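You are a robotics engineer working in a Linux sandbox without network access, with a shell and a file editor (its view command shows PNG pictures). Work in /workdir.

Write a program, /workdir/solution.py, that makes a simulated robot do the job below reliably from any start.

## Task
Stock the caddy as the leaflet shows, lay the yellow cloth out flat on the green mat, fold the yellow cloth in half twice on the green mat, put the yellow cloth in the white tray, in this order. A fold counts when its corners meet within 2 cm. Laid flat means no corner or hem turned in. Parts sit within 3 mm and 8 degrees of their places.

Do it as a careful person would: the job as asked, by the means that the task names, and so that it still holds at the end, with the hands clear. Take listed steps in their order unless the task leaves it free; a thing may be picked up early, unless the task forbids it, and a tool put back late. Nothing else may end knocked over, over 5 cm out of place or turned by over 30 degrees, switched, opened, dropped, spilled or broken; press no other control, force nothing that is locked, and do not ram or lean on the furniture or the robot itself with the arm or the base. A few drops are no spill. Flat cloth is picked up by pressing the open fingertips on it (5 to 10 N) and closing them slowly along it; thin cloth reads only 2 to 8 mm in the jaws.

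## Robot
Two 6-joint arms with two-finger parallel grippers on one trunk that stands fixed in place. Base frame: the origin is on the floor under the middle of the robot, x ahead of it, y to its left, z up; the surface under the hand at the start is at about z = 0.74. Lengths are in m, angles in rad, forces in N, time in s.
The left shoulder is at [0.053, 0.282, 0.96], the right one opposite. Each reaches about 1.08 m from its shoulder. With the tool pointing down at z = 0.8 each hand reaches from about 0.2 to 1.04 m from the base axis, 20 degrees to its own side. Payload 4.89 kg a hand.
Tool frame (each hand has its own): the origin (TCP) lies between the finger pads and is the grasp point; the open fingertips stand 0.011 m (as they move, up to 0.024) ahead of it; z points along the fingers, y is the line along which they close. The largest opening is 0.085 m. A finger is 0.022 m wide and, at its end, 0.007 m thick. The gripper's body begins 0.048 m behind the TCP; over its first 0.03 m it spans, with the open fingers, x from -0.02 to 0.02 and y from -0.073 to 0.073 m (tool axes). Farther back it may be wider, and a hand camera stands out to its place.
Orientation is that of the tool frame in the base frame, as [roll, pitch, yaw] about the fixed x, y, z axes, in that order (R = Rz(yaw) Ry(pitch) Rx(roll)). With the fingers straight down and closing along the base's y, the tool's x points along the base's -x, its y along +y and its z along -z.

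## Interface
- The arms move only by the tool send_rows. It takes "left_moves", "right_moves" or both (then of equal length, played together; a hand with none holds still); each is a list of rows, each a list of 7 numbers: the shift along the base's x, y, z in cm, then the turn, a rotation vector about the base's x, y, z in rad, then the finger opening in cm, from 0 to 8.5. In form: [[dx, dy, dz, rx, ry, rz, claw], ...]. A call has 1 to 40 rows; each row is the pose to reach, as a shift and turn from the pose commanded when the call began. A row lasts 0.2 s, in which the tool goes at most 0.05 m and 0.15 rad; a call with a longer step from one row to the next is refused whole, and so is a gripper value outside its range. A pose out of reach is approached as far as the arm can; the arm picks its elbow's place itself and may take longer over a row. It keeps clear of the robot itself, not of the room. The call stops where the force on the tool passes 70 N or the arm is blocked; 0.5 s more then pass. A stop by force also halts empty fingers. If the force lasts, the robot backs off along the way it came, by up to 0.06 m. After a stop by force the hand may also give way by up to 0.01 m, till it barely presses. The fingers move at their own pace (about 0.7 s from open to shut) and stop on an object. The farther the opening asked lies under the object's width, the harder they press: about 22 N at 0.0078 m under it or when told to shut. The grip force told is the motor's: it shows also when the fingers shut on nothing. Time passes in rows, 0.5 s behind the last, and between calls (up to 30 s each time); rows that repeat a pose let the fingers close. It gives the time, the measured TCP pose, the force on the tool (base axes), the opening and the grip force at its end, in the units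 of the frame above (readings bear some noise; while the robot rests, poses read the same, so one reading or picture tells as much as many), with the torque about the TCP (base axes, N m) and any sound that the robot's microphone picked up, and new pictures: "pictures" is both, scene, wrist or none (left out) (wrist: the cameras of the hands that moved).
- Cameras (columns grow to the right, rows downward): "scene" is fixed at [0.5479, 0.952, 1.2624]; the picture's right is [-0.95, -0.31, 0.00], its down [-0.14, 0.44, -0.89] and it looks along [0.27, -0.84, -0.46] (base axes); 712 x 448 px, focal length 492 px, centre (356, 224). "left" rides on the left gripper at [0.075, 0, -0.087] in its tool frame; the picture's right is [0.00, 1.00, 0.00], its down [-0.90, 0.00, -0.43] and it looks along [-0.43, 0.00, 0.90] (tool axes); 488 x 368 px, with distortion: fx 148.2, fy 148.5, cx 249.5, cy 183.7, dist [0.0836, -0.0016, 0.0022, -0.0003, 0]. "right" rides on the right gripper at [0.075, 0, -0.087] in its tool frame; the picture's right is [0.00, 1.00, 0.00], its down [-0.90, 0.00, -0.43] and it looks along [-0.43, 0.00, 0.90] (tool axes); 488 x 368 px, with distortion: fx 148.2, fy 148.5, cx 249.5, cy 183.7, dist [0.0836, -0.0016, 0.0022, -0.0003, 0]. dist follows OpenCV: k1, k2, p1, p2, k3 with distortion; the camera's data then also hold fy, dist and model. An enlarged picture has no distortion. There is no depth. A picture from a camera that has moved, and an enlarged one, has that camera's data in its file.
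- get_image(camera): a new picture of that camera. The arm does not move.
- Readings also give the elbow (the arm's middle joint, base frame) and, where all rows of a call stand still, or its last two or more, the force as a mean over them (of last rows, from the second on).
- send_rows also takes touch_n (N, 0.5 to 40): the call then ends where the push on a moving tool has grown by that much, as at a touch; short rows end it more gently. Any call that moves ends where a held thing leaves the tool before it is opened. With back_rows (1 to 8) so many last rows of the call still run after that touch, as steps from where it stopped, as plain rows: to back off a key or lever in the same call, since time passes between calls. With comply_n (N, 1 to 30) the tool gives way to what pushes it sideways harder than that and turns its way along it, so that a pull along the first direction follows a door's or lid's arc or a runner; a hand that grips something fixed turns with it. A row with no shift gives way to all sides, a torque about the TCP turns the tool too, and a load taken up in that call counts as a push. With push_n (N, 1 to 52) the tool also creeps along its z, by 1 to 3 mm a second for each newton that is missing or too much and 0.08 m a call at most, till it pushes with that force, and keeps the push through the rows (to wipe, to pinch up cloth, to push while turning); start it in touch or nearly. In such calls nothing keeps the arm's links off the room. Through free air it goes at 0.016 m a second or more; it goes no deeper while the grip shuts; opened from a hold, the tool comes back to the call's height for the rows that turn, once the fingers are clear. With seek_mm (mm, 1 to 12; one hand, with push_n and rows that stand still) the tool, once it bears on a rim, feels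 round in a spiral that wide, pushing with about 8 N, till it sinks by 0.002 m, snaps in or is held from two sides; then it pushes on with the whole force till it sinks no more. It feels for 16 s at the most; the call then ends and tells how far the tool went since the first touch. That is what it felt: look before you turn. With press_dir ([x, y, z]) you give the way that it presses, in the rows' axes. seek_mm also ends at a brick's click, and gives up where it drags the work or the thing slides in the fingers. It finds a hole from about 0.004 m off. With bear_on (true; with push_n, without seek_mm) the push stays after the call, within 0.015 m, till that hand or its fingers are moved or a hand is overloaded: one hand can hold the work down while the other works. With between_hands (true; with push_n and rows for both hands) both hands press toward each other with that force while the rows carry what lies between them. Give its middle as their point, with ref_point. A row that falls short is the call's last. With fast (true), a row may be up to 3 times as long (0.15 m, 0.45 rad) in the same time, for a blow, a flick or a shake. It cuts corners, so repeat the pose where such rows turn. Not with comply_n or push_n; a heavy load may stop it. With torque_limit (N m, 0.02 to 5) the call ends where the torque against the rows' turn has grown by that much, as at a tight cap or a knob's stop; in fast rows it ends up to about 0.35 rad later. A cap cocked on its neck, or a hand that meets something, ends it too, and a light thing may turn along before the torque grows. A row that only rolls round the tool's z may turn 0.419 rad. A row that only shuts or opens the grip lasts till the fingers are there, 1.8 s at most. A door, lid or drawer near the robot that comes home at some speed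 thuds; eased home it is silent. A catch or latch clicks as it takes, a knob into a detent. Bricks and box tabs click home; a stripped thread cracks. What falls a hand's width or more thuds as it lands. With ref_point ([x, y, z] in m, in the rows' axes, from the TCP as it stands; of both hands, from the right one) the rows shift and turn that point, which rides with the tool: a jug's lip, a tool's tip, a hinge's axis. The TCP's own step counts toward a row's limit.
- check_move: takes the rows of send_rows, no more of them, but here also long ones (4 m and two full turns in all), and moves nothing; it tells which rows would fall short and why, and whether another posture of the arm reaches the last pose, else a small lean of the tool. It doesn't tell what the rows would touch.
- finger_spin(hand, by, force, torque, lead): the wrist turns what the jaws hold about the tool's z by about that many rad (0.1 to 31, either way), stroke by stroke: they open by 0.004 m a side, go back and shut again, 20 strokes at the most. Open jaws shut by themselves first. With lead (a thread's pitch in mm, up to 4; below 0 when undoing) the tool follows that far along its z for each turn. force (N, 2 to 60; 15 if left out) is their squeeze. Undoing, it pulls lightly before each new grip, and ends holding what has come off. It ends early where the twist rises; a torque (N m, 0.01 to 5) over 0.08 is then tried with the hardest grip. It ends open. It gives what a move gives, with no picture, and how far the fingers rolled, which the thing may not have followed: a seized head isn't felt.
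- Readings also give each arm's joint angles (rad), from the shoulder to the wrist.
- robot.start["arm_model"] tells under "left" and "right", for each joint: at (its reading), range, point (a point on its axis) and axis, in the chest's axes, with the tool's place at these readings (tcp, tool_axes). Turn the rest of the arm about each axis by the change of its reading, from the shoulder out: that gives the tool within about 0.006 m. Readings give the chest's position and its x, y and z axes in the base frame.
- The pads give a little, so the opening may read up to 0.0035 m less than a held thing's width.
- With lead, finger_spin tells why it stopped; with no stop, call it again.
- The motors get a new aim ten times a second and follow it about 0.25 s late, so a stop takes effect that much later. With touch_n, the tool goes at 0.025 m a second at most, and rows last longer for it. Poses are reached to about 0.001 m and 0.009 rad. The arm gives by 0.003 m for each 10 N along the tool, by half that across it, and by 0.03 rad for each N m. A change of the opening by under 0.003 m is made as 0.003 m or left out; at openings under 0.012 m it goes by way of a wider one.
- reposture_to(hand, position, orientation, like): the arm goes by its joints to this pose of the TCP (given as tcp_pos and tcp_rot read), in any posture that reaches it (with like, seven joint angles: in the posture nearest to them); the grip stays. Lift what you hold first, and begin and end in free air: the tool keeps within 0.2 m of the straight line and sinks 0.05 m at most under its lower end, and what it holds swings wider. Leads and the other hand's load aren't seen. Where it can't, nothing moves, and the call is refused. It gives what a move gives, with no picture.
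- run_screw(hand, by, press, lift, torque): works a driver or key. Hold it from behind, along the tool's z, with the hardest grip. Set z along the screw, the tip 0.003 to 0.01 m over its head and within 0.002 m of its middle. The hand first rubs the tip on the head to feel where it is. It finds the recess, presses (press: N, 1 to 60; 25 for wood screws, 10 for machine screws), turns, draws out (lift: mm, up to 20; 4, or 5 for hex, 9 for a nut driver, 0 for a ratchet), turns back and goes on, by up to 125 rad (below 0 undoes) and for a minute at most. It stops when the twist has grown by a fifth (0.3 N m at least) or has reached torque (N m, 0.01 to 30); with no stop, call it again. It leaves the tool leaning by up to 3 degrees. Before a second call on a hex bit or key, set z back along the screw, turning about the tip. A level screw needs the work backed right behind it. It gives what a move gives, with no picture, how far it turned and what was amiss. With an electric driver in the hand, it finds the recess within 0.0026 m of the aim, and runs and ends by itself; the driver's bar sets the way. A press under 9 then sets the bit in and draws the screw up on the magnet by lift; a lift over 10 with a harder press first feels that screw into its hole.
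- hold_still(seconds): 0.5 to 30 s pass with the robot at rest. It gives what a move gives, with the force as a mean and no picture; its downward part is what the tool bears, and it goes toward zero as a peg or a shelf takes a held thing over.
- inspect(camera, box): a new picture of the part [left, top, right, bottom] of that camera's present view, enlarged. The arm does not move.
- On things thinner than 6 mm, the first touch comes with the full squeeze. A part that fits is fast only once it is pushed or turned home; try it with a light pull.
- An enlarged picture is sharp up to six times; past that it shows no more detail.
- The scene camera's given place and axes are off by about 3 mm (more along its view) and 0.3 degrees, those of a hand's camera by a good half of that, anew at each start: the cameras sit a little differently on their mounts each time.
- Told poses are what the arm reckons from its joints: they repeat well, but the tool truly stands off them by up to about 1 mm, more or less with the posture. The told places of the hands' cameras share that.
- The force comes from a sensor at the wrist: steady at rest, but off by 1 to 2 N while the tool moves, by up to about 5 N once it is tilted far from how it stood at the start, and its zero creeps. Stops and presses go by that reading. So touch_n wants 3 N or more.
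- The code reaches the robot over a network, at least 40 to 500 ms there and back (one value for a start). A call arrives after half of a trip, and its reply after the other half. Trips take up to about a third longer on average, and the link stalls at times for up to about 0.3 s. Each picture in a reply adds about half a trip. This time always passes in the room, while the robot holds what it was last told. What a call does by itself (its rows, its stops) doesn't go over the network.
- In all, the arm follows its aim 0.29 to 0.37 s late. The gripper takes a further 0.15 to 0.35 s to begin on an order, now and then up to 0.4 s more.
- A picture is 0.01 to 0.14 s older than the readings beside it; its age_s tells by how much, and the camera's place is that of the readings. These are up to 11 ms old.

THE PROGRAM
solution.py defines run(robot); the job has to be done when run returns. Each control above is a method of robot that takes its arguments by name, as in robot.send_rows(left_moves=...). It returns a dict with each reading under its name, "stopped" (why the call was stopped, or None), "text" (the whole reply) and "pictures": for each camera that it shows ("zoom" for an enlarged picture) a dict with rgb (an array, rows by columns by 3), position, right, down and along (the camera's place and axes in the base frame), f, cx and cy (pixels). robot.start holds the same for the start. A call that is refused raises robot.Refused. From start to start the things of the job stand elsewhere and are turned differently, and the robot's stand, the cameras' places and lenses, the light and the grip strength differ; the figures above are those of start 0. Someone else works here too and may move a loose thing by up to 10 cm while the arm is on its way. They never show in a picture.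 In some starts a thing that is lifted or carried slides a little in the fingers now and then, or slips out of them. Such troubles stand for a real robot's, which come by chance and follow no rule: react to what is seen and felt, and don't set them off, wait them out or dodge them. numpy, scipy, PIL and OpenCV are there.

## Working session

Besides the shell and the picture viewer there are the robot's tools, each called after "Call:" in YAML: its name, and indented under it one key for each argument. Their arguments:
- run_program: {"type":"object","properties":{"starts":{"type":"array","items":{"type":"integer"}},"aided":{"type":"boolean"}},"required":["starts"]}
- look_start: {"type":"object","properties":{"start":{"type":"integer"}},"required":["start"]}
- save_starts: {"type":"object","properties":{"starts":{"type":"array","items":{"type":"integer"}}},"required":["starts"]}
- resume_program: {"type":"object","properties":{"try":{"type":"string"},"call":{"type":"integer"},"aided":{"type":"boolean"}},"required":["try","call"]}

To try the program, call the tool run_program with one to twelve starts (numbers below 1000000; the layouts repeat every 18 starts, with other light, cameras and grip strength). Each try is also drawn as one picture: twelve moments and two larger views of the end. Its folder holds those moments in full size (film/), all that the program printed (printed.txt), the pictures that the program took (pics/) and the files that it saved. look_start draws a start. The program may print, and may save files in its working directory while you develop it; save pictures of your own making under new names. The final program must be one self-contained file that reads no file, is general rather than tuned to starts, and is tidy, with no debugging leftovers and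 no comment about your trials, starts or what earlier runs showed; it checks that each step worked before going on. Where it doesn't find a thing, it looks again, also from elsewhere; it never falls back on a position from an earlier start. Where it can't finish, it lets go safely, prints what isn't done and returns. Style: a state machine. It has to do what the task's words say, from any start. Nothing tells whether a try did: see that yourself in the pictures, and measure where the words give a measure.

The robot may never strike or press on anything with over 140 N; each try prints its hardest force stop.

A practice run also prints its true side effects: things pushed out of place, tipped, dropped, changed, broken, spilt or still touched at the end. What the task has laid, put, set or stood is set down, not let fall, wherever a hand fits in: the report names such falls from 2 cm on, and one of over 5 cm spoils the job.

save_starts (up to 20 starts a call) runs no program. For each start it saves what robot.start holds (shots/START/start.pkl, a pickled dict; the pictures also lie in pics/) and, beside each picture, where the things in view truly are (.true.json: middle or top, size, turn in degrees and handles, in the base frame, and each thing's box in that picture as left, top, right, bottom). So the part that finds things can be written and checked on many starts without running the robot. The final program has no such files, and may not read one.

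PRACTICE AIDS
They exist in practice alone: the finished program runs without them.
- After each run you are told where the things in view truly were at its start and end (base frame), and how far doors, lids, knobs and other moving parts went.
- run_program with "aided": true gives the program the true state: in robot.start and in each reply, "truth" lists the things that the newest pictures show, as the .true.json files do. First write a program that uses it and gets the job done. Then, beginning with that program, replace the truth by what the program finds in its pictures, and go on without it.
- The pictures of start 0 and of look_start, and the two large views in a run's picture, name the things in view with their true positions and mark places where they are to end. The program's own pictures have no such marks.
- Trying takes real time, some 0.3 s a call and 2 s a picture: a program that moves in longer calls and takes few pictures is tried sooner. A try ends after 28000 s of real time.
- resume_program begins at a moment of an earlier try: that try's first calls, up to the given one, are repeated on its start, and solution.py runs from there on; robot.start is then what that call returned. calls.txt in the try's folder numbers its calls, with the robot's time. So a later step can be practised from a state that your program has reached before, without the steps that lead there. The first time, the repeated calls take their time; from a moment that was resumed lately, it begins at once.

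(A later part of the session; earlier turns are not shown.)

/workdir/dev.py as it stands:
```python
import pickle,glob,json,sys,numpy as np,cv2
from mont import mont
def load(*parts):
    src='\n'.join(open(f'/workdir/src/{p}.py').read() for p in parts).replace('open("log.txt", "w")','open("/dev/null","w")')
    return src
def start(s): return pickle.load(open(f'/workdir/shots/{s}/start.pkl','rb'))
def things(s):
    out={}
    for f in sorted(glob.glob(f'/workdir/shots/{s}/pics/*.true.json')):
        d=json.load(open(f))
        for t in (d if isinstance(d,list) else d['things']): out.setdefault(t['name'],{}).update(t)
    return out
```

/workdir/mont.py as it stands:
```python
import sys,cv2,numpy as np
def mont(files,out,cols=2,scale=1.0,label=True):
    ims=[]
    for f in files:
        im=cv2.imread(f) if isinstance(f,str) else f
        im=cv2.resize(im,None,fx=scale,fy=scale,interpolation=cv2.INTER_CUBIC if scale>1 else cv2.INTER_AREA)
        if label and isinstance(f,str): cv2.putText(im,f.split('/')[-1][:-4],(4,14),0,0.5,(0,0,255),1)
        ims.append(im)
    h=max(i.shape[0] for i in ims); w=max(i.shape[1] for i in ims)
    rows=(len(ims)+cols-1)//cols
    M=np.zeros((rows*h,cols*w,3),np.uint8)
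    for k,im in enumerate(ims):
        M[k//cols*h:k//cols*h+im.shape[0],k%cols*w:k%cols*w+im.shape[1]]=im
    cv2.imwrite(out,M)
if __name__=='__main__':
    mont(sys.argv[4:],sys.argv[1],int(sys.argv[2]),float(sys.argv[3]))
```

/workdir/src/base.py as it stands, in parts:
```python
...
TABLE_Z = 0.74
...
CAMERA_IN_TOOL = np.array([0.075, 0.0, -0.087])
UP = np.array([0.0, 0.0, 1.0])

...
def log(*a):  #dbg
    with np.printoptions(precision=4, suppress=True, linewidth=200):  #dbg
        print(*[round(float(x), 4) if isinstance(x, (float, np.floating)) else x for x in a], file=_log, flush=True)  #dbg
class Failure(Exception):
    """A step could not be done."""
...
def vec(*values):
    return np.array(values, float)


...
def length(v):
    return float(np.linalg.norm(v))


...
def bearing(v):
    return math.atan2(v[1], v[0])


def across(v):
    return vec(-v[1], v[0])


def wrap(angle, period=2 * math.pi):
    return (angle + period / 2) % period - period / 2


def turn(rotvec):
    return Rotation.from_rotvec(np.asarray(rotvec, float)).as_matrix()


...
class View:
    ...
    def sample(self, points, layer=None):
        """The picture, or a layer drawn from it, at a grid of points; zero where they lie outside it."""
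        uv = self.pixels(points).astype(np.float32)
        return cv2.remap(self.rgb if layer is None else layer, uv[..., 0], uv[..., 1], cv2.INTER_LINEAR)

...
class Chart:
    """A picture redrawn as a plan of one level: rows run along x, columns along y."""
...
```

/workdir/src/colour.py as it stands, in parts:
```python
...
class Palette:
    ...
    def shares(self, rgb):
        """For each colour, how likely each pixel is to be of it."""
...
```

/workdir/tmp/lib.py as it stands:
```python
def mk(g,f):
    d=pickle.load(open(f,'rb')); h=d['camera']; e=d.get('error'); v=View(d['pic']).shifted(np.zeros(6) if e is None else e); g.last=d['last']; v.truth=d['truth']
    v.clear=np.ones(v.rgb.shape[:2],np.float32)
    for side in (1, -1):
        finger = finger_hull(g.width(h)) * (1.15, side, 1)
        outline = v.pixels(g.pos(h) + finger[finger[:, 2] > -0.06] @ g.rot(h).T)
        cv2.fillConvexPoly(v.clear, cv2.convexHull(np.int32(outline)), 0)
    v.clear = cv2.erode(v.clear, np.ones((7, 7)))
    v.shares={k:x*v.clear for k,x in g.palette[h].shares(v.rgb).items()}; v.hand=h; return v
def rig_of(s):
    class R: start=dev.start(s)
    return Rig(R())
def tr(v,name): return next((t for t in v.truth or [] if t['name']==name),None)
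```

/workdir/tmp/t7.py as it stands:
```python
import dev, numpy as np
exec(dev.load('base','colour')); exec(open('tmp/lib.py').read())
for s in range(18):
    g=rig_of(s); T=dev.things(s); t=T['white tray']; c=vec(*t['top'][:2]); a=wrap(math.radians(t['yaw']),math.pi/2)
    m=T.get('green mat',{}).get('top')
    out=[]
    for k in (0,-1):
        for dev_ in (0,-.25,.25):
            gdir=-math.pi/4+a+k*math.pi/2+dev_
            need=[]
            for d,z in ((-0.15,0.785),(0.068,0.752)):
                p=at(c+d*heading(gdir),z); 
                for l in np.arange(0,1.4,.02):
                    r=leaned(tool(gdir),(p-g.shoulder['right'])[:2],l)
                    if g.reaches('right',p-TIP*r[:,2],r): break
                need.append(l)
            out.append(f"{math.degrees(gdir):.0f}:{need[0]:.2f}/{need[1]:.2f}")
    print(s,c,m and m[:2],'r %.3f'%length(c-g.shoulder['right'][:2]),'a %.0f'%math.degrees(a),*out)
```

View /workdir/tmp/m.png

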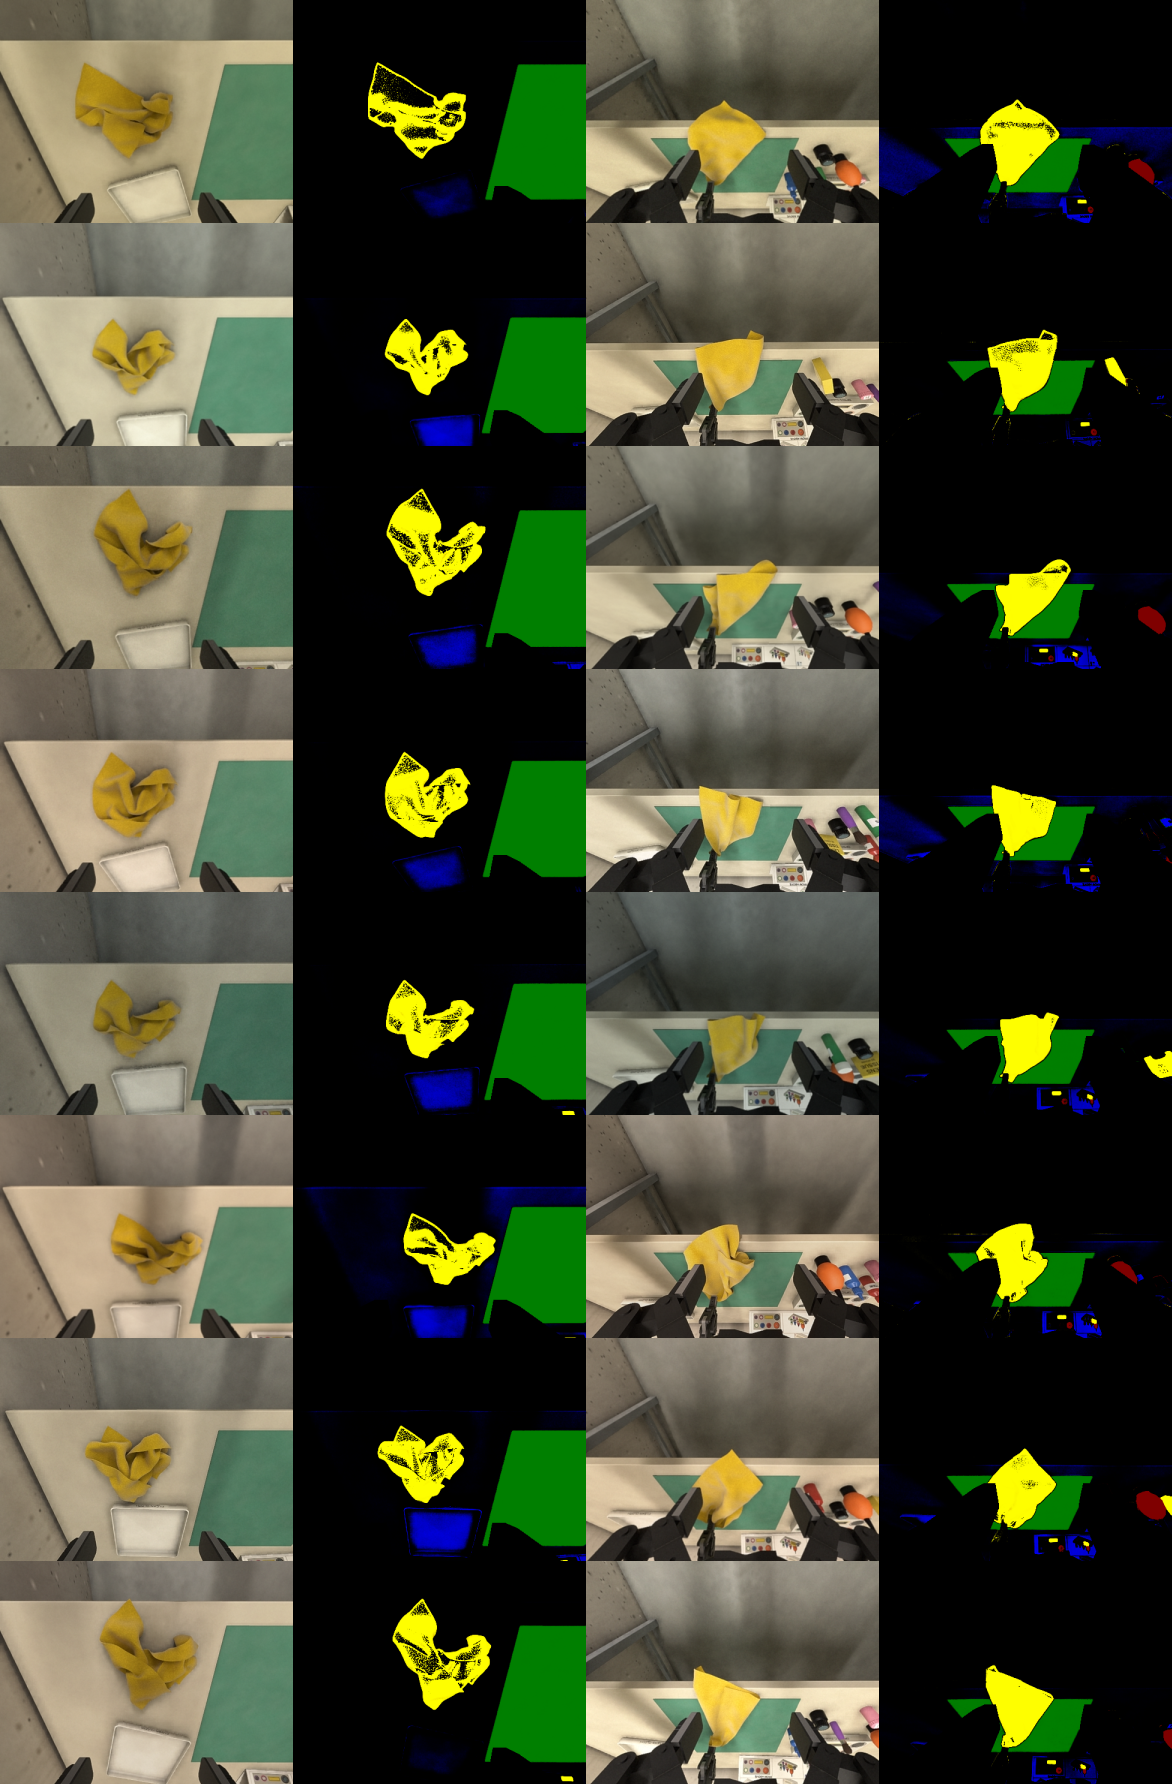

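```bash
cd /workdir && python3 - < tmp/t7.py; cat > src/sight.py <<'E'


# ---------------------------------------------------------------- the mat, the tray and the cloth in pictures

SIDE = 0.295            # of the cloth
MAT_Z, TRAY_Z, RIM_Z = 0.742, 0.744, 0.765
MAT_HALF = vec(0.19, 0.185)
TRAY_HALF = 0.11


def find_mat(view, palette):
    """The mat's middle and the x of the bench's front edge before it; None where they don't show whole."""
    chart = Chart(view, (0.45, -0.5), (1.25, 0.45), MAT_Z)
    outline = chart.outline(view.sample(chart.points, view.shares["mat"]) > 0.5)
    if outline is None:
        return None
    low, high = np.percentile(outline, (5, 95), axis=0)
    log('MAT', low, high, high - low)  #dbg
    if np.abs(high - low - 2 * MAT_HALF).max() > 0.015:
        return None
    strip = Chart(view, (low[0] - 0.12, low[1]), (low[0] - 0.008, high[1]), TABLE_Z, 0.0005)
    rise = np.median(ndimage.gaussian_filter1d(palette.tint(strip.rgb)[..., 2], 2, axis=0, order=1), axis=1)
    return (low + high) / 2, strip.points[rise.argmax(), 0, 0]


class Tray:
    """Found by its rim, which is brighter than what lies just outside it."""

    def __init__(self, view, palette, low, high):
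        chart = Chart(view, low, high, RIM_Z, 0.0015)
        tint = palette.tint(chart.rgb)
        light = tint[..., 2] + tint[..., 1].clip(-0.1, 0.1)
        seen = view.sample(chart.points, view.clear) > 0.99
        size = light.shape[::-1]
        rim, gap, run = round((TRAY_HALF - 0.0025) / chart.cell), 4, round(1.7 * TRAY_HALF / chart.cell)
        self.score = 0
        for yaw in np.arange(-QUARTER / 2, QUARTER / 2, 0.02):
            warp = cv2.getRotationMatrix2D((size[0] / 2, size[1] / 2), -math.degrees(yaw), 1)
            level, valid = (cv2.warpAffine(np.float32(layer), warp, size) for layer in (light, seen))
            sides = []
            for axis, way in ((0, 1), (0, -1), (1, 1), (1, -1)):
                step = np.clip(level - np.roll(level, -way * gap, axis), -0.1, 0.12)
                step *= (valid > 0.99) & (np.roll(valid, -way * gap, axis) > 0.99)
                sides.append(np.roll(ndimage.uniform_filter1d(step, run, 1 - axis), -way * rim, axis))
            total = (np.mean(sides, 0) + np.min(sides, 0)) / 0.24
            if total.max() > self.score:
                row, column = np.unravel_index(total.argmax(), total.shape)
                place = cv2.invertAffineTransform(warp) @ vec(column, row, 1)
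                self.score, self.middle, self.yaw = float(total.max()), chart.low + place[::-1] * chart.cell, yaw

    def outside(self, points):
        """How far points lie outside its rim."""
        return np.abs((points - self.middle) @ turn(self.yaw * UP)[:2, :2]).max(-1) - TRAY_HALF


def fit_line(points):
    """The middle, the direction and the scatter of points that follow each other along a line."""
    middle = points.mean(0)
    direction = np.linalg.svd(points - middle, full_matrices=False)[2][0]
    direction *= np.sign(direction @ (points[-1] - points[0]))
    return middle, direction, float(np.std((points - middle) @ across(direction)))


def crossing(p, a, q, b):
    return p + a * ((q - p) @ across(b)) / (a @ across(b))


class Outline:
    """The cloth's outer edge seen from above: a point for each millimetre, counterclockwise."""

    def __init__(self, chart, palette):
        red, blue, light = cv2.split(palette.tint(chart.rgb))
        yellow = (blue < -0.35) & (abs(red - 0.16) < 0.28) & (light > -1.9)
        edge = chart.outline(ndimage.binary_opening(yellow))
        self.area = 0 if edge is None else cv2.contourArea(np.float32(edge), oriented=True)
        if abs(self.area) < 0.004:
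            raise Failure("the cloth doesn't show")
        edge = ndimage.gaussian_filter1d(edge if self.area > 0 else edge[::-1], 1.0, axis=0, mode="wrap")
        run = np.r_[0, np.cumsum(np.linalg.norm(np.roll(edge, -1, 0) - edge, axis=1))]
        marks = np.arange(0, run[-1], 0.001)
        self.points = np.stack([np.interp(marks, run[:-1], values, period=run[-1]) for values in edge.T], 1)
        self.area = abs(self.area)
        self.middle = cv2.convexHull(np.float32(self.points))[:, 0].mean(0).astype(float)

    def line(self, index, way, first, last):
        """The line through the stretch that lies from `first` to `last` mm past a point."""
        return fit_line(self.points[(index + way * np.arange(first, last)) % len(self.points)])

    def gap(self, point):
        return float(np.linalg.norm(self.points - point, axis=1).min())

    def corners(self):
        ahead, behind = (np.roll(self.points, shift, 0) - self.points for shift in (-15, 15))
        sine = ahead[:, 0] * behind[:, 1] - ahead[:, 1] * behind[:, 0]
        angle = np.arctan2(sine, (ahead * behind).sum(1)) % (2 * math.pi)
        sharpest = (angle == ndimage.minimum_filter1d(angle, 31, mode="wrap")) & (angle < 2.4)
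        return [Corner(self, index) for index in np.flatnonzero(sharpest)]


class Corner:
    """A point of an outline. Its flaw tells how unlike a true corner of the cloth it is."""

    def __init__(self, outline, index):
        (p, a, rough_a), (q, b, rough_b) = (outline.line(index, way, 5, 32) for way in (1, -1))
        self.index = index
        self.angle = math.acos(np.clip(a @ b, -1, 1))
        self.tip = crossing(p, a, q, b) if math.sin(self.angle) > 0.3 else outline.points[index]
        self.blunt = outline.gap(self.tip)
        self.flaw = abs(self.angle - QUARTER) / 0.15 + self.blunt / 0.0015 + (rough_a + rough_b) / 0.0006
    def __repr__(s): return f"C({s.tip.round(3)} a{math.degrees(s.angle):.0f} b{s.blunt*1000:.1f} f{s.flaw:.1f})"  #dbg


class Sheet:
    """An outline taken as four sides. Corners go by (1 far or -1 near, 1 left or -1 right)."""

    ROUND = ((1, -1), (1, 1), (-1, 1), (-1, -1))

    def __init__(self, outline):
        box = cv2.boxPoints(cv2.minAreaRect(np.float32(outline.points))).astype(float)
        box = sorted(box, key=lambda p: wrap(bearing(p - box.mean(0)) - QUARTER))
        marks = [np.linalg.norm(outline.points - p, axis=1).argmin() for p in box]
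        runs = [(b - a) % len(outline.points) for a, b in zip(marks, np.roll(marks, -1))]
        if min(runs) < 60:
            raise Failure("the cloth doesn't lie square")
        sides = [outline.line(mark, 1, run // 8, run - run // 8) for mark, run in zip(marks, runs)]
        tips = [crossing(*sides[k - 1][:2], *sides[k][:2]) for k in range(4)]
        self.corner = dict(zip(self.ROUND, tips))
        self.middle = np.mean(tips, 0)
        self.lengths = np.linalg.norm(np.roll(tips, -1, 0) - tips, axis=1)     # far, left, near, right
        self.blunt = max(outline.gap(tip) for tip in tips)
        self.rough = max(scatter for _, _, scatter in sides)
    def __repr__(s): return f"Sheet({s.middle.round(3)} L{(s.lengths*1000).round()} b{s.blunt*1000:.1f} r{s.rough*1000:.1f})"  #dbg
E
sed -i 's/^UP = np.array(\[0.0, 0.0, 1.0\])/UP = np.array([0.0, 0.0, 1.0])\nQUARTER = math.pi \/ 2/' src/base.py
cat > tmp/t9.py <<'E'
import dev, numpy as np, glob, time
exec(dev.load('base','colour','sight')); exec(open('tmp/lib.py').read())
for s in range(12):
    g=rig_of(s); T=dev.things(s)['white tray']
    f=sorted(glob.glob(f'runs/012_start{s}/z*_heap.pkl'))[0]; v=mk(g,f)
    t0=time.time(); t=Tray(v,g.palette['right'],(0.7,-0.66),(1.3,-0.06))
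    o=Outline(Chart(v,(0.5,-0.7),(1.0,-0.1),0.743),g.palette['right'])
    print(s,round(t.score,2),np.round((t.middle-T['top'][:2])*1000),round(wrap(math.degrees(t.yaw)-T['yaw'],90),1),round(time.time()-t0,2),round(o.area,3),min(o.corners(),key=lambda c:c.flaw))
for f in sorted(glob.glob('runs/0[12]*_start8/z*_lay*.pkl')+glob.glob('runs/0[12]*_start8/z*_fold?.pkl')+glob.glob('runs/0[12]*_start8/z*_tray.pkl')):
    g=rig_of(8); v=mk(g,f)
    try:
        o=Outline(Chart(v,(0.5,-0.6),(1.2,0.15),0.743),g.palette['right']); c=np.array(tr(v,'yellow cloth')['own_corners'])
        print(f[5:],sorted(round(1000*length(c[i]-c[j])) for i in range(4) for j in range(i)),Sheet(o),round(o.area,4))
    except Failure as e: print(f,e)
E
python3 - < tmp/t9.py
```

```text
0 [ 0.999 -0.338] [0.82, -0.02] r 0.943 a 20 -25:0.00/0.36 -39:0.00/0.30 -11:0.00/0.38 -115:0.46/0.00 -129:0.62/0.00 -101:0.32/0.04
1 [ 1.061 -0.327] None r 1.005 a 7 -38:0.00/0.64 -52:0.08/0.56 -24:0.00/0.72 -128:1.38/0.18 -142:1.38/0.12 -114:0.92/0.24
2 [ 1.053 -0.322] [0.82, -0.02] r 0.998 a 35 -10:0.00/0.70 -24:0.00/0.66 4:0.00/0.72 -100:0.58/0.26 -114:0.84/0.20 -86:0.40/0.34
3 [ 1.005 -0.379] [0.82, -0.07] r 0.946 a 2 -43:0.00/0.32 -57:0.00/0.26 -29:0.00/0.36 -133:0.66/0.00 -147:0.82/0.00 -119:0.50/0.00
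4 [ 1.015 -0.374] [0.82, -0.07] r 0.956 a 11 -34:0.00/0.40 -48:0.00/0.34 -20:0.00/0.44 -124:0.62/0.02 -138:0.80/0.00 -110:0.46/0.06
5 [ 1.092 -0.367] [0.87, -0.07] r 1.033 a 22 -23:0.00/1.38 -37:0.04/1.38 -9:0.00/1.38 -113:1.38/0.36 -127:1.38/0.30 -99:0.78/0.44
6 [ 1.028 -0.371] [0.87, -0.02] r 0.969 a 17 -28:0.00/0.48 -42:0.00/0.42 -14:0.00/0.52 -118:0.62/0.08 -132:0.84/0.02 -104:0.44/0.14
7 [ 1.007 -0.346] [0.87, -0.02] r 0.950 a 7 -38:0.00/0.34 -52:0.00/0.30 -24:0.00/0.40 -128:0.64/0.00 -142:0.82/0.00 -114:0.48/0.02
8 [ 0.958 -0.396] [0.82, -0.07] r 0.898 a 1 -44:0.00/0.12 -58:0.00/0.08 -30:0.00/0.16 -134:0.40/0.00 -148:0.50/0.00 -120:0.28/0.00
9 [ 1.056 -0.307] [0.87, 0.03] r 1.002 a 2 -43:0.00/0.60 -57:0.12/0.52 -29:0.00/0.66 -133:1.38/0.14 -147:1.38/0.10 -119:1.38/0.20
10 [ 0.981 -0.402] [0.87, -0.07] r 0.921 a -2 -47:0.00/0.20 -61:0.00/0.16 -33:0.00/0.24 -137:0.52/0.00 -151:0.64/0.00 -123:0.40/0.00
11 [ 0.976 -0.361] [0.82, -0.02] r 0.918 a -15 -60:0.00/0.14 -74:0.00/0.08 -46:0.00/0.18 -150:0.62/0.00 -164:0.70/0.00 -136:0.52/0.00
12 [ 0.992 -0.363] [0.82, -0.02] r 0.934 a 11 -34:0.00/0.30 -48:0.00/0.24 -20:0.00/0.32 -124:0.50/0.00 -138:0.64/0.00 -110:0.36/0.00
13 [ 1.002 -0.316] [0.87, 0.03] r 0.948 a -17 -62:0.00/0.24 -76:0.10/0.16 -48:0.00/0.30 -152:1.00/0.00 -166:1.38/0.00 -138:0.76/0.00
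14 [ 0.988 -0.386] [0.82, -0.07] r 0.929 a 21 -24:0.00/0.30 -38:0.00/0.26 -10:0.00/0.32 -114:0.36/0.00 -128:0.50/0.00 -100:0.22/0.02
15 [ 0.974 -0.36 ] [0.82, -0.02] r 0.916 a -5 -50:0.00/0.16 -64:0.00/0.10 -36:0.00/0.22 -140:0.54/0.00 -154:0.64/0.00 -126:0.42/0.00
16 [ 0.998 -0.416] [0.87, -0.07] r 0.938 a -4 -49:0.00/0.28 -63:0.00/0.22 -35:0.00/0.32 -139:0.64/0.00 -153:0.78/0.00 -125:0.50/0.00
17 [ 0.947 -0.345] [0.82, -0.02] r 0.890 a 13 -32:0.00/0.12 -46:0.00/0.08 -18:0.00/0.14 -122:0.30/0.00 -136:0.40/0.00 -108:0.18/0.00
0 0.61 [-1. -2.] 0.3 0.68 0.025 C([ 0.627 -0.475] a87 b2.4 f2.4)
1 0.3 [-10.  -5.] 0.7 0.62 0.019 C([ 0.683 -0.428] a87 b2.2 f2.4)
2 0.38 [-3.  0.] 0.2 0.65 0.02 C([ 0.622 -0.391] a88 b1.7 f2.1)
3 0.38 [-7.  4.] -0.0 0.69 0.025 C([ 0.634 -0.514] a88 b1.9 f1.9)
4 0.36 [-8. -3.] 0.1 0.67 0.021 C([ 0.598 -0.439] a90 b1.9 f1.6)
5 0.28 [-15.  -2.] 0.6 0.66 0.026 C([ 0.695 -0.52 ] a88 b2.3 f2.5)
6 0.37 [-6.  2.] -0.1 0.66 0.026 C([ 0.663 -0.428] a89 b1.8 f1.7)
7 0.52 [-6.  4.] -0.4 0.67 0.02 C([ 0.672 -0.431] a90 b1.6 f1.7)
8 0.71 [ 1. -2.] -0.2 0.67 0.022 C([ 0.628 -0.431] a90 b1.2 f1.3)
9 0.33 [-8.  2.] 1.1 0.66 0.021 C([ 0.693 -0.366] a88 b2.1 f2.1)
10 0.97 [-0.  2.] 0.5 0.68 0.021 C([ 0.672 -0.486] a90 b2.0 f1.8)
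11 0.86 [ 0. -0.] -0.2 0.68 0.02 C([ 0.593 -0.386] a88 b1.6 f1.7)
012_start8/z066_lay1.pkl [294, 295, 296, 296, 416, 420] Sheet([ 0.818 -0.08 ] L[292. 296. 301. 298.] b6.2 r1.5) 0.0881
012_start8/z084_fold1.pkl [4, 5, 293, 295, 296, 298] Sheet([ 0.798 -0.031] L[150. 299. 149. 304.] b3.6 r0.9) 0.045
012_start8/z098_fold2.pkl [15, 33, 37, 44, 57, 60] Sheet([ 0.817 -0.054] L[111. 151. 147. 171.] b25.3 r4.4) 0.019
014_start8/z003_fold1.pkl [4, 5, 293, 295, 296, 298] Sheet([ 0.798 -0.031] L[150. 300. 149. 303.] b3.8 r1.0) 0.0451
014_start8/z017_fold2.pkl [27, 63, 95, 105, 120, 132] Sheet([ 0.802 -0.087] L[237. 148. 151. 186.] b25.6 r3.8) 0.0286
015_start8/z003_fold1.pkl [4, 5, 293, 295, 296, 298] Sheet([ 0.798 -0.031] L[150. 300. 149. 303.] b3.8 r1.0) 0.0451
016_start8/z003_fold1.pkl [4, 5, 293, 295, 296, 298] Sheet([ 0.798 -0.031] L[150. 300. 149. 303.] b3.8 r1.0) 0.0451
017_start8/z007_fold1.pkl [4, 6, 293, 294, 296, 297] Sheet([ 0.725 -0.051] L[150. 300. 149. 302.] b4.5 r0.7) 0.0448
017_start8/z027_fold2.pkl [4, 5, 5, 12, 14, 17] Sheet([ 0.767 -0.049] L[155. 166. 148. 151.] b5.1 r0.8) 0.0239
018_start8/z003_fold2.pkl [4, 5, 5, 12, 14, 17] Sheet([ 0.768 -0.049] L[156. 166. 148. 152.] b5.7 r0.9) 0.024
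018_start8/z022_tray.pkl [8, 28, 36, 47, 75, 82] Sheet([ 0.959 -0.402] L[161. 142. 148. 155.] b5.8 r2.0) 0.0225
019_start8/z007_fold1.pkl [4, 7, 292, 294, 295, 297] Sheet([ 0.725 -0.051] L[151. 301. 149. 301.] b4.7 r0.8) 0.0449
019_start8/z022_fold2.pkl [3, 9, 11, 12, 13, 15] Sheet([ 0.805 -0.05 ] L[149. 144. 153. 152.] b4.1 r1.3) 0.0225
019_start8/z038_tray.pkl [23, 35, 54, 57, 60, 81] Sheet([ 0.977 -0.398] L[158. 144. 152. 156.] b22.8 r5.6) 0.0229
020_start8/z003_fold2.pkl [3, 9, 11, 12, 13, 15] Sheet([ 0.805 -0.051] L[150. 145. 153. 152.] b4.0 r1.3) 0.0225
020_start8/z031_tray.pkl [5, 7, 11, 21, 25, 26] Sheet([ 0.96  -0.391] L[152. 157. 149. 154.] b6.4 r2.1) 0.0234
021_start8/z003_fold2.pkl [3, 9, 11, 12, 13, 15] Sheet([ 0.805 -0.051] L[149. 145. 153. 152.] b3.8 r1.3) 0.0224
021_start8/z034_tray.pkl [7, 9, 12, 19, 20, 27] Sheet([ 0.967 -0.405] L[155. 100. 166. 211.] b59.1 r10.6) 0.019
022_start8/z003_fold2.pkl [3, 9, 11, 12, 13, 15] Sheet([ 0.805 -0.051] L[149. 144. 153. 152.] b4.0 r1.3) 0.0224
022_start8/z034_tray.pkl [19, 32, 74, 77, 99, 102] Sheet([ 0.965 -0.412] L[226. 173. 148. 144.] b29.1 r11.5) 0.027
023_start8/z003_fold2.pkl [3, 9, 11, 12, 13, 15] Sheet([ 0.805 -0.051] L[149. 145. 153. 152.] b3.9 r1.3) 0.0224
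023_start8/z027_tray.pkl [9, 13, 14, 22, 25, 31] Sheet([ 0.96  -0.394] L[158.  97. 153. 182.] b40.9 r7.0) 0.0191
024_start8/z003_fold2.pkl [3, 9, 11, 12, 13, 15] Sheet([ 0.805 -0.051] L[149. 145. 153. 152.] b3.9 r1.3) 0.0224
024_start8/z024_tray.pkl [4, 12, 15, 18, 21, 23] Sheet([ 0.981 -0.394] L[ 65. 161. 246. 214.] b85.1 r17.8) 0.0213
```

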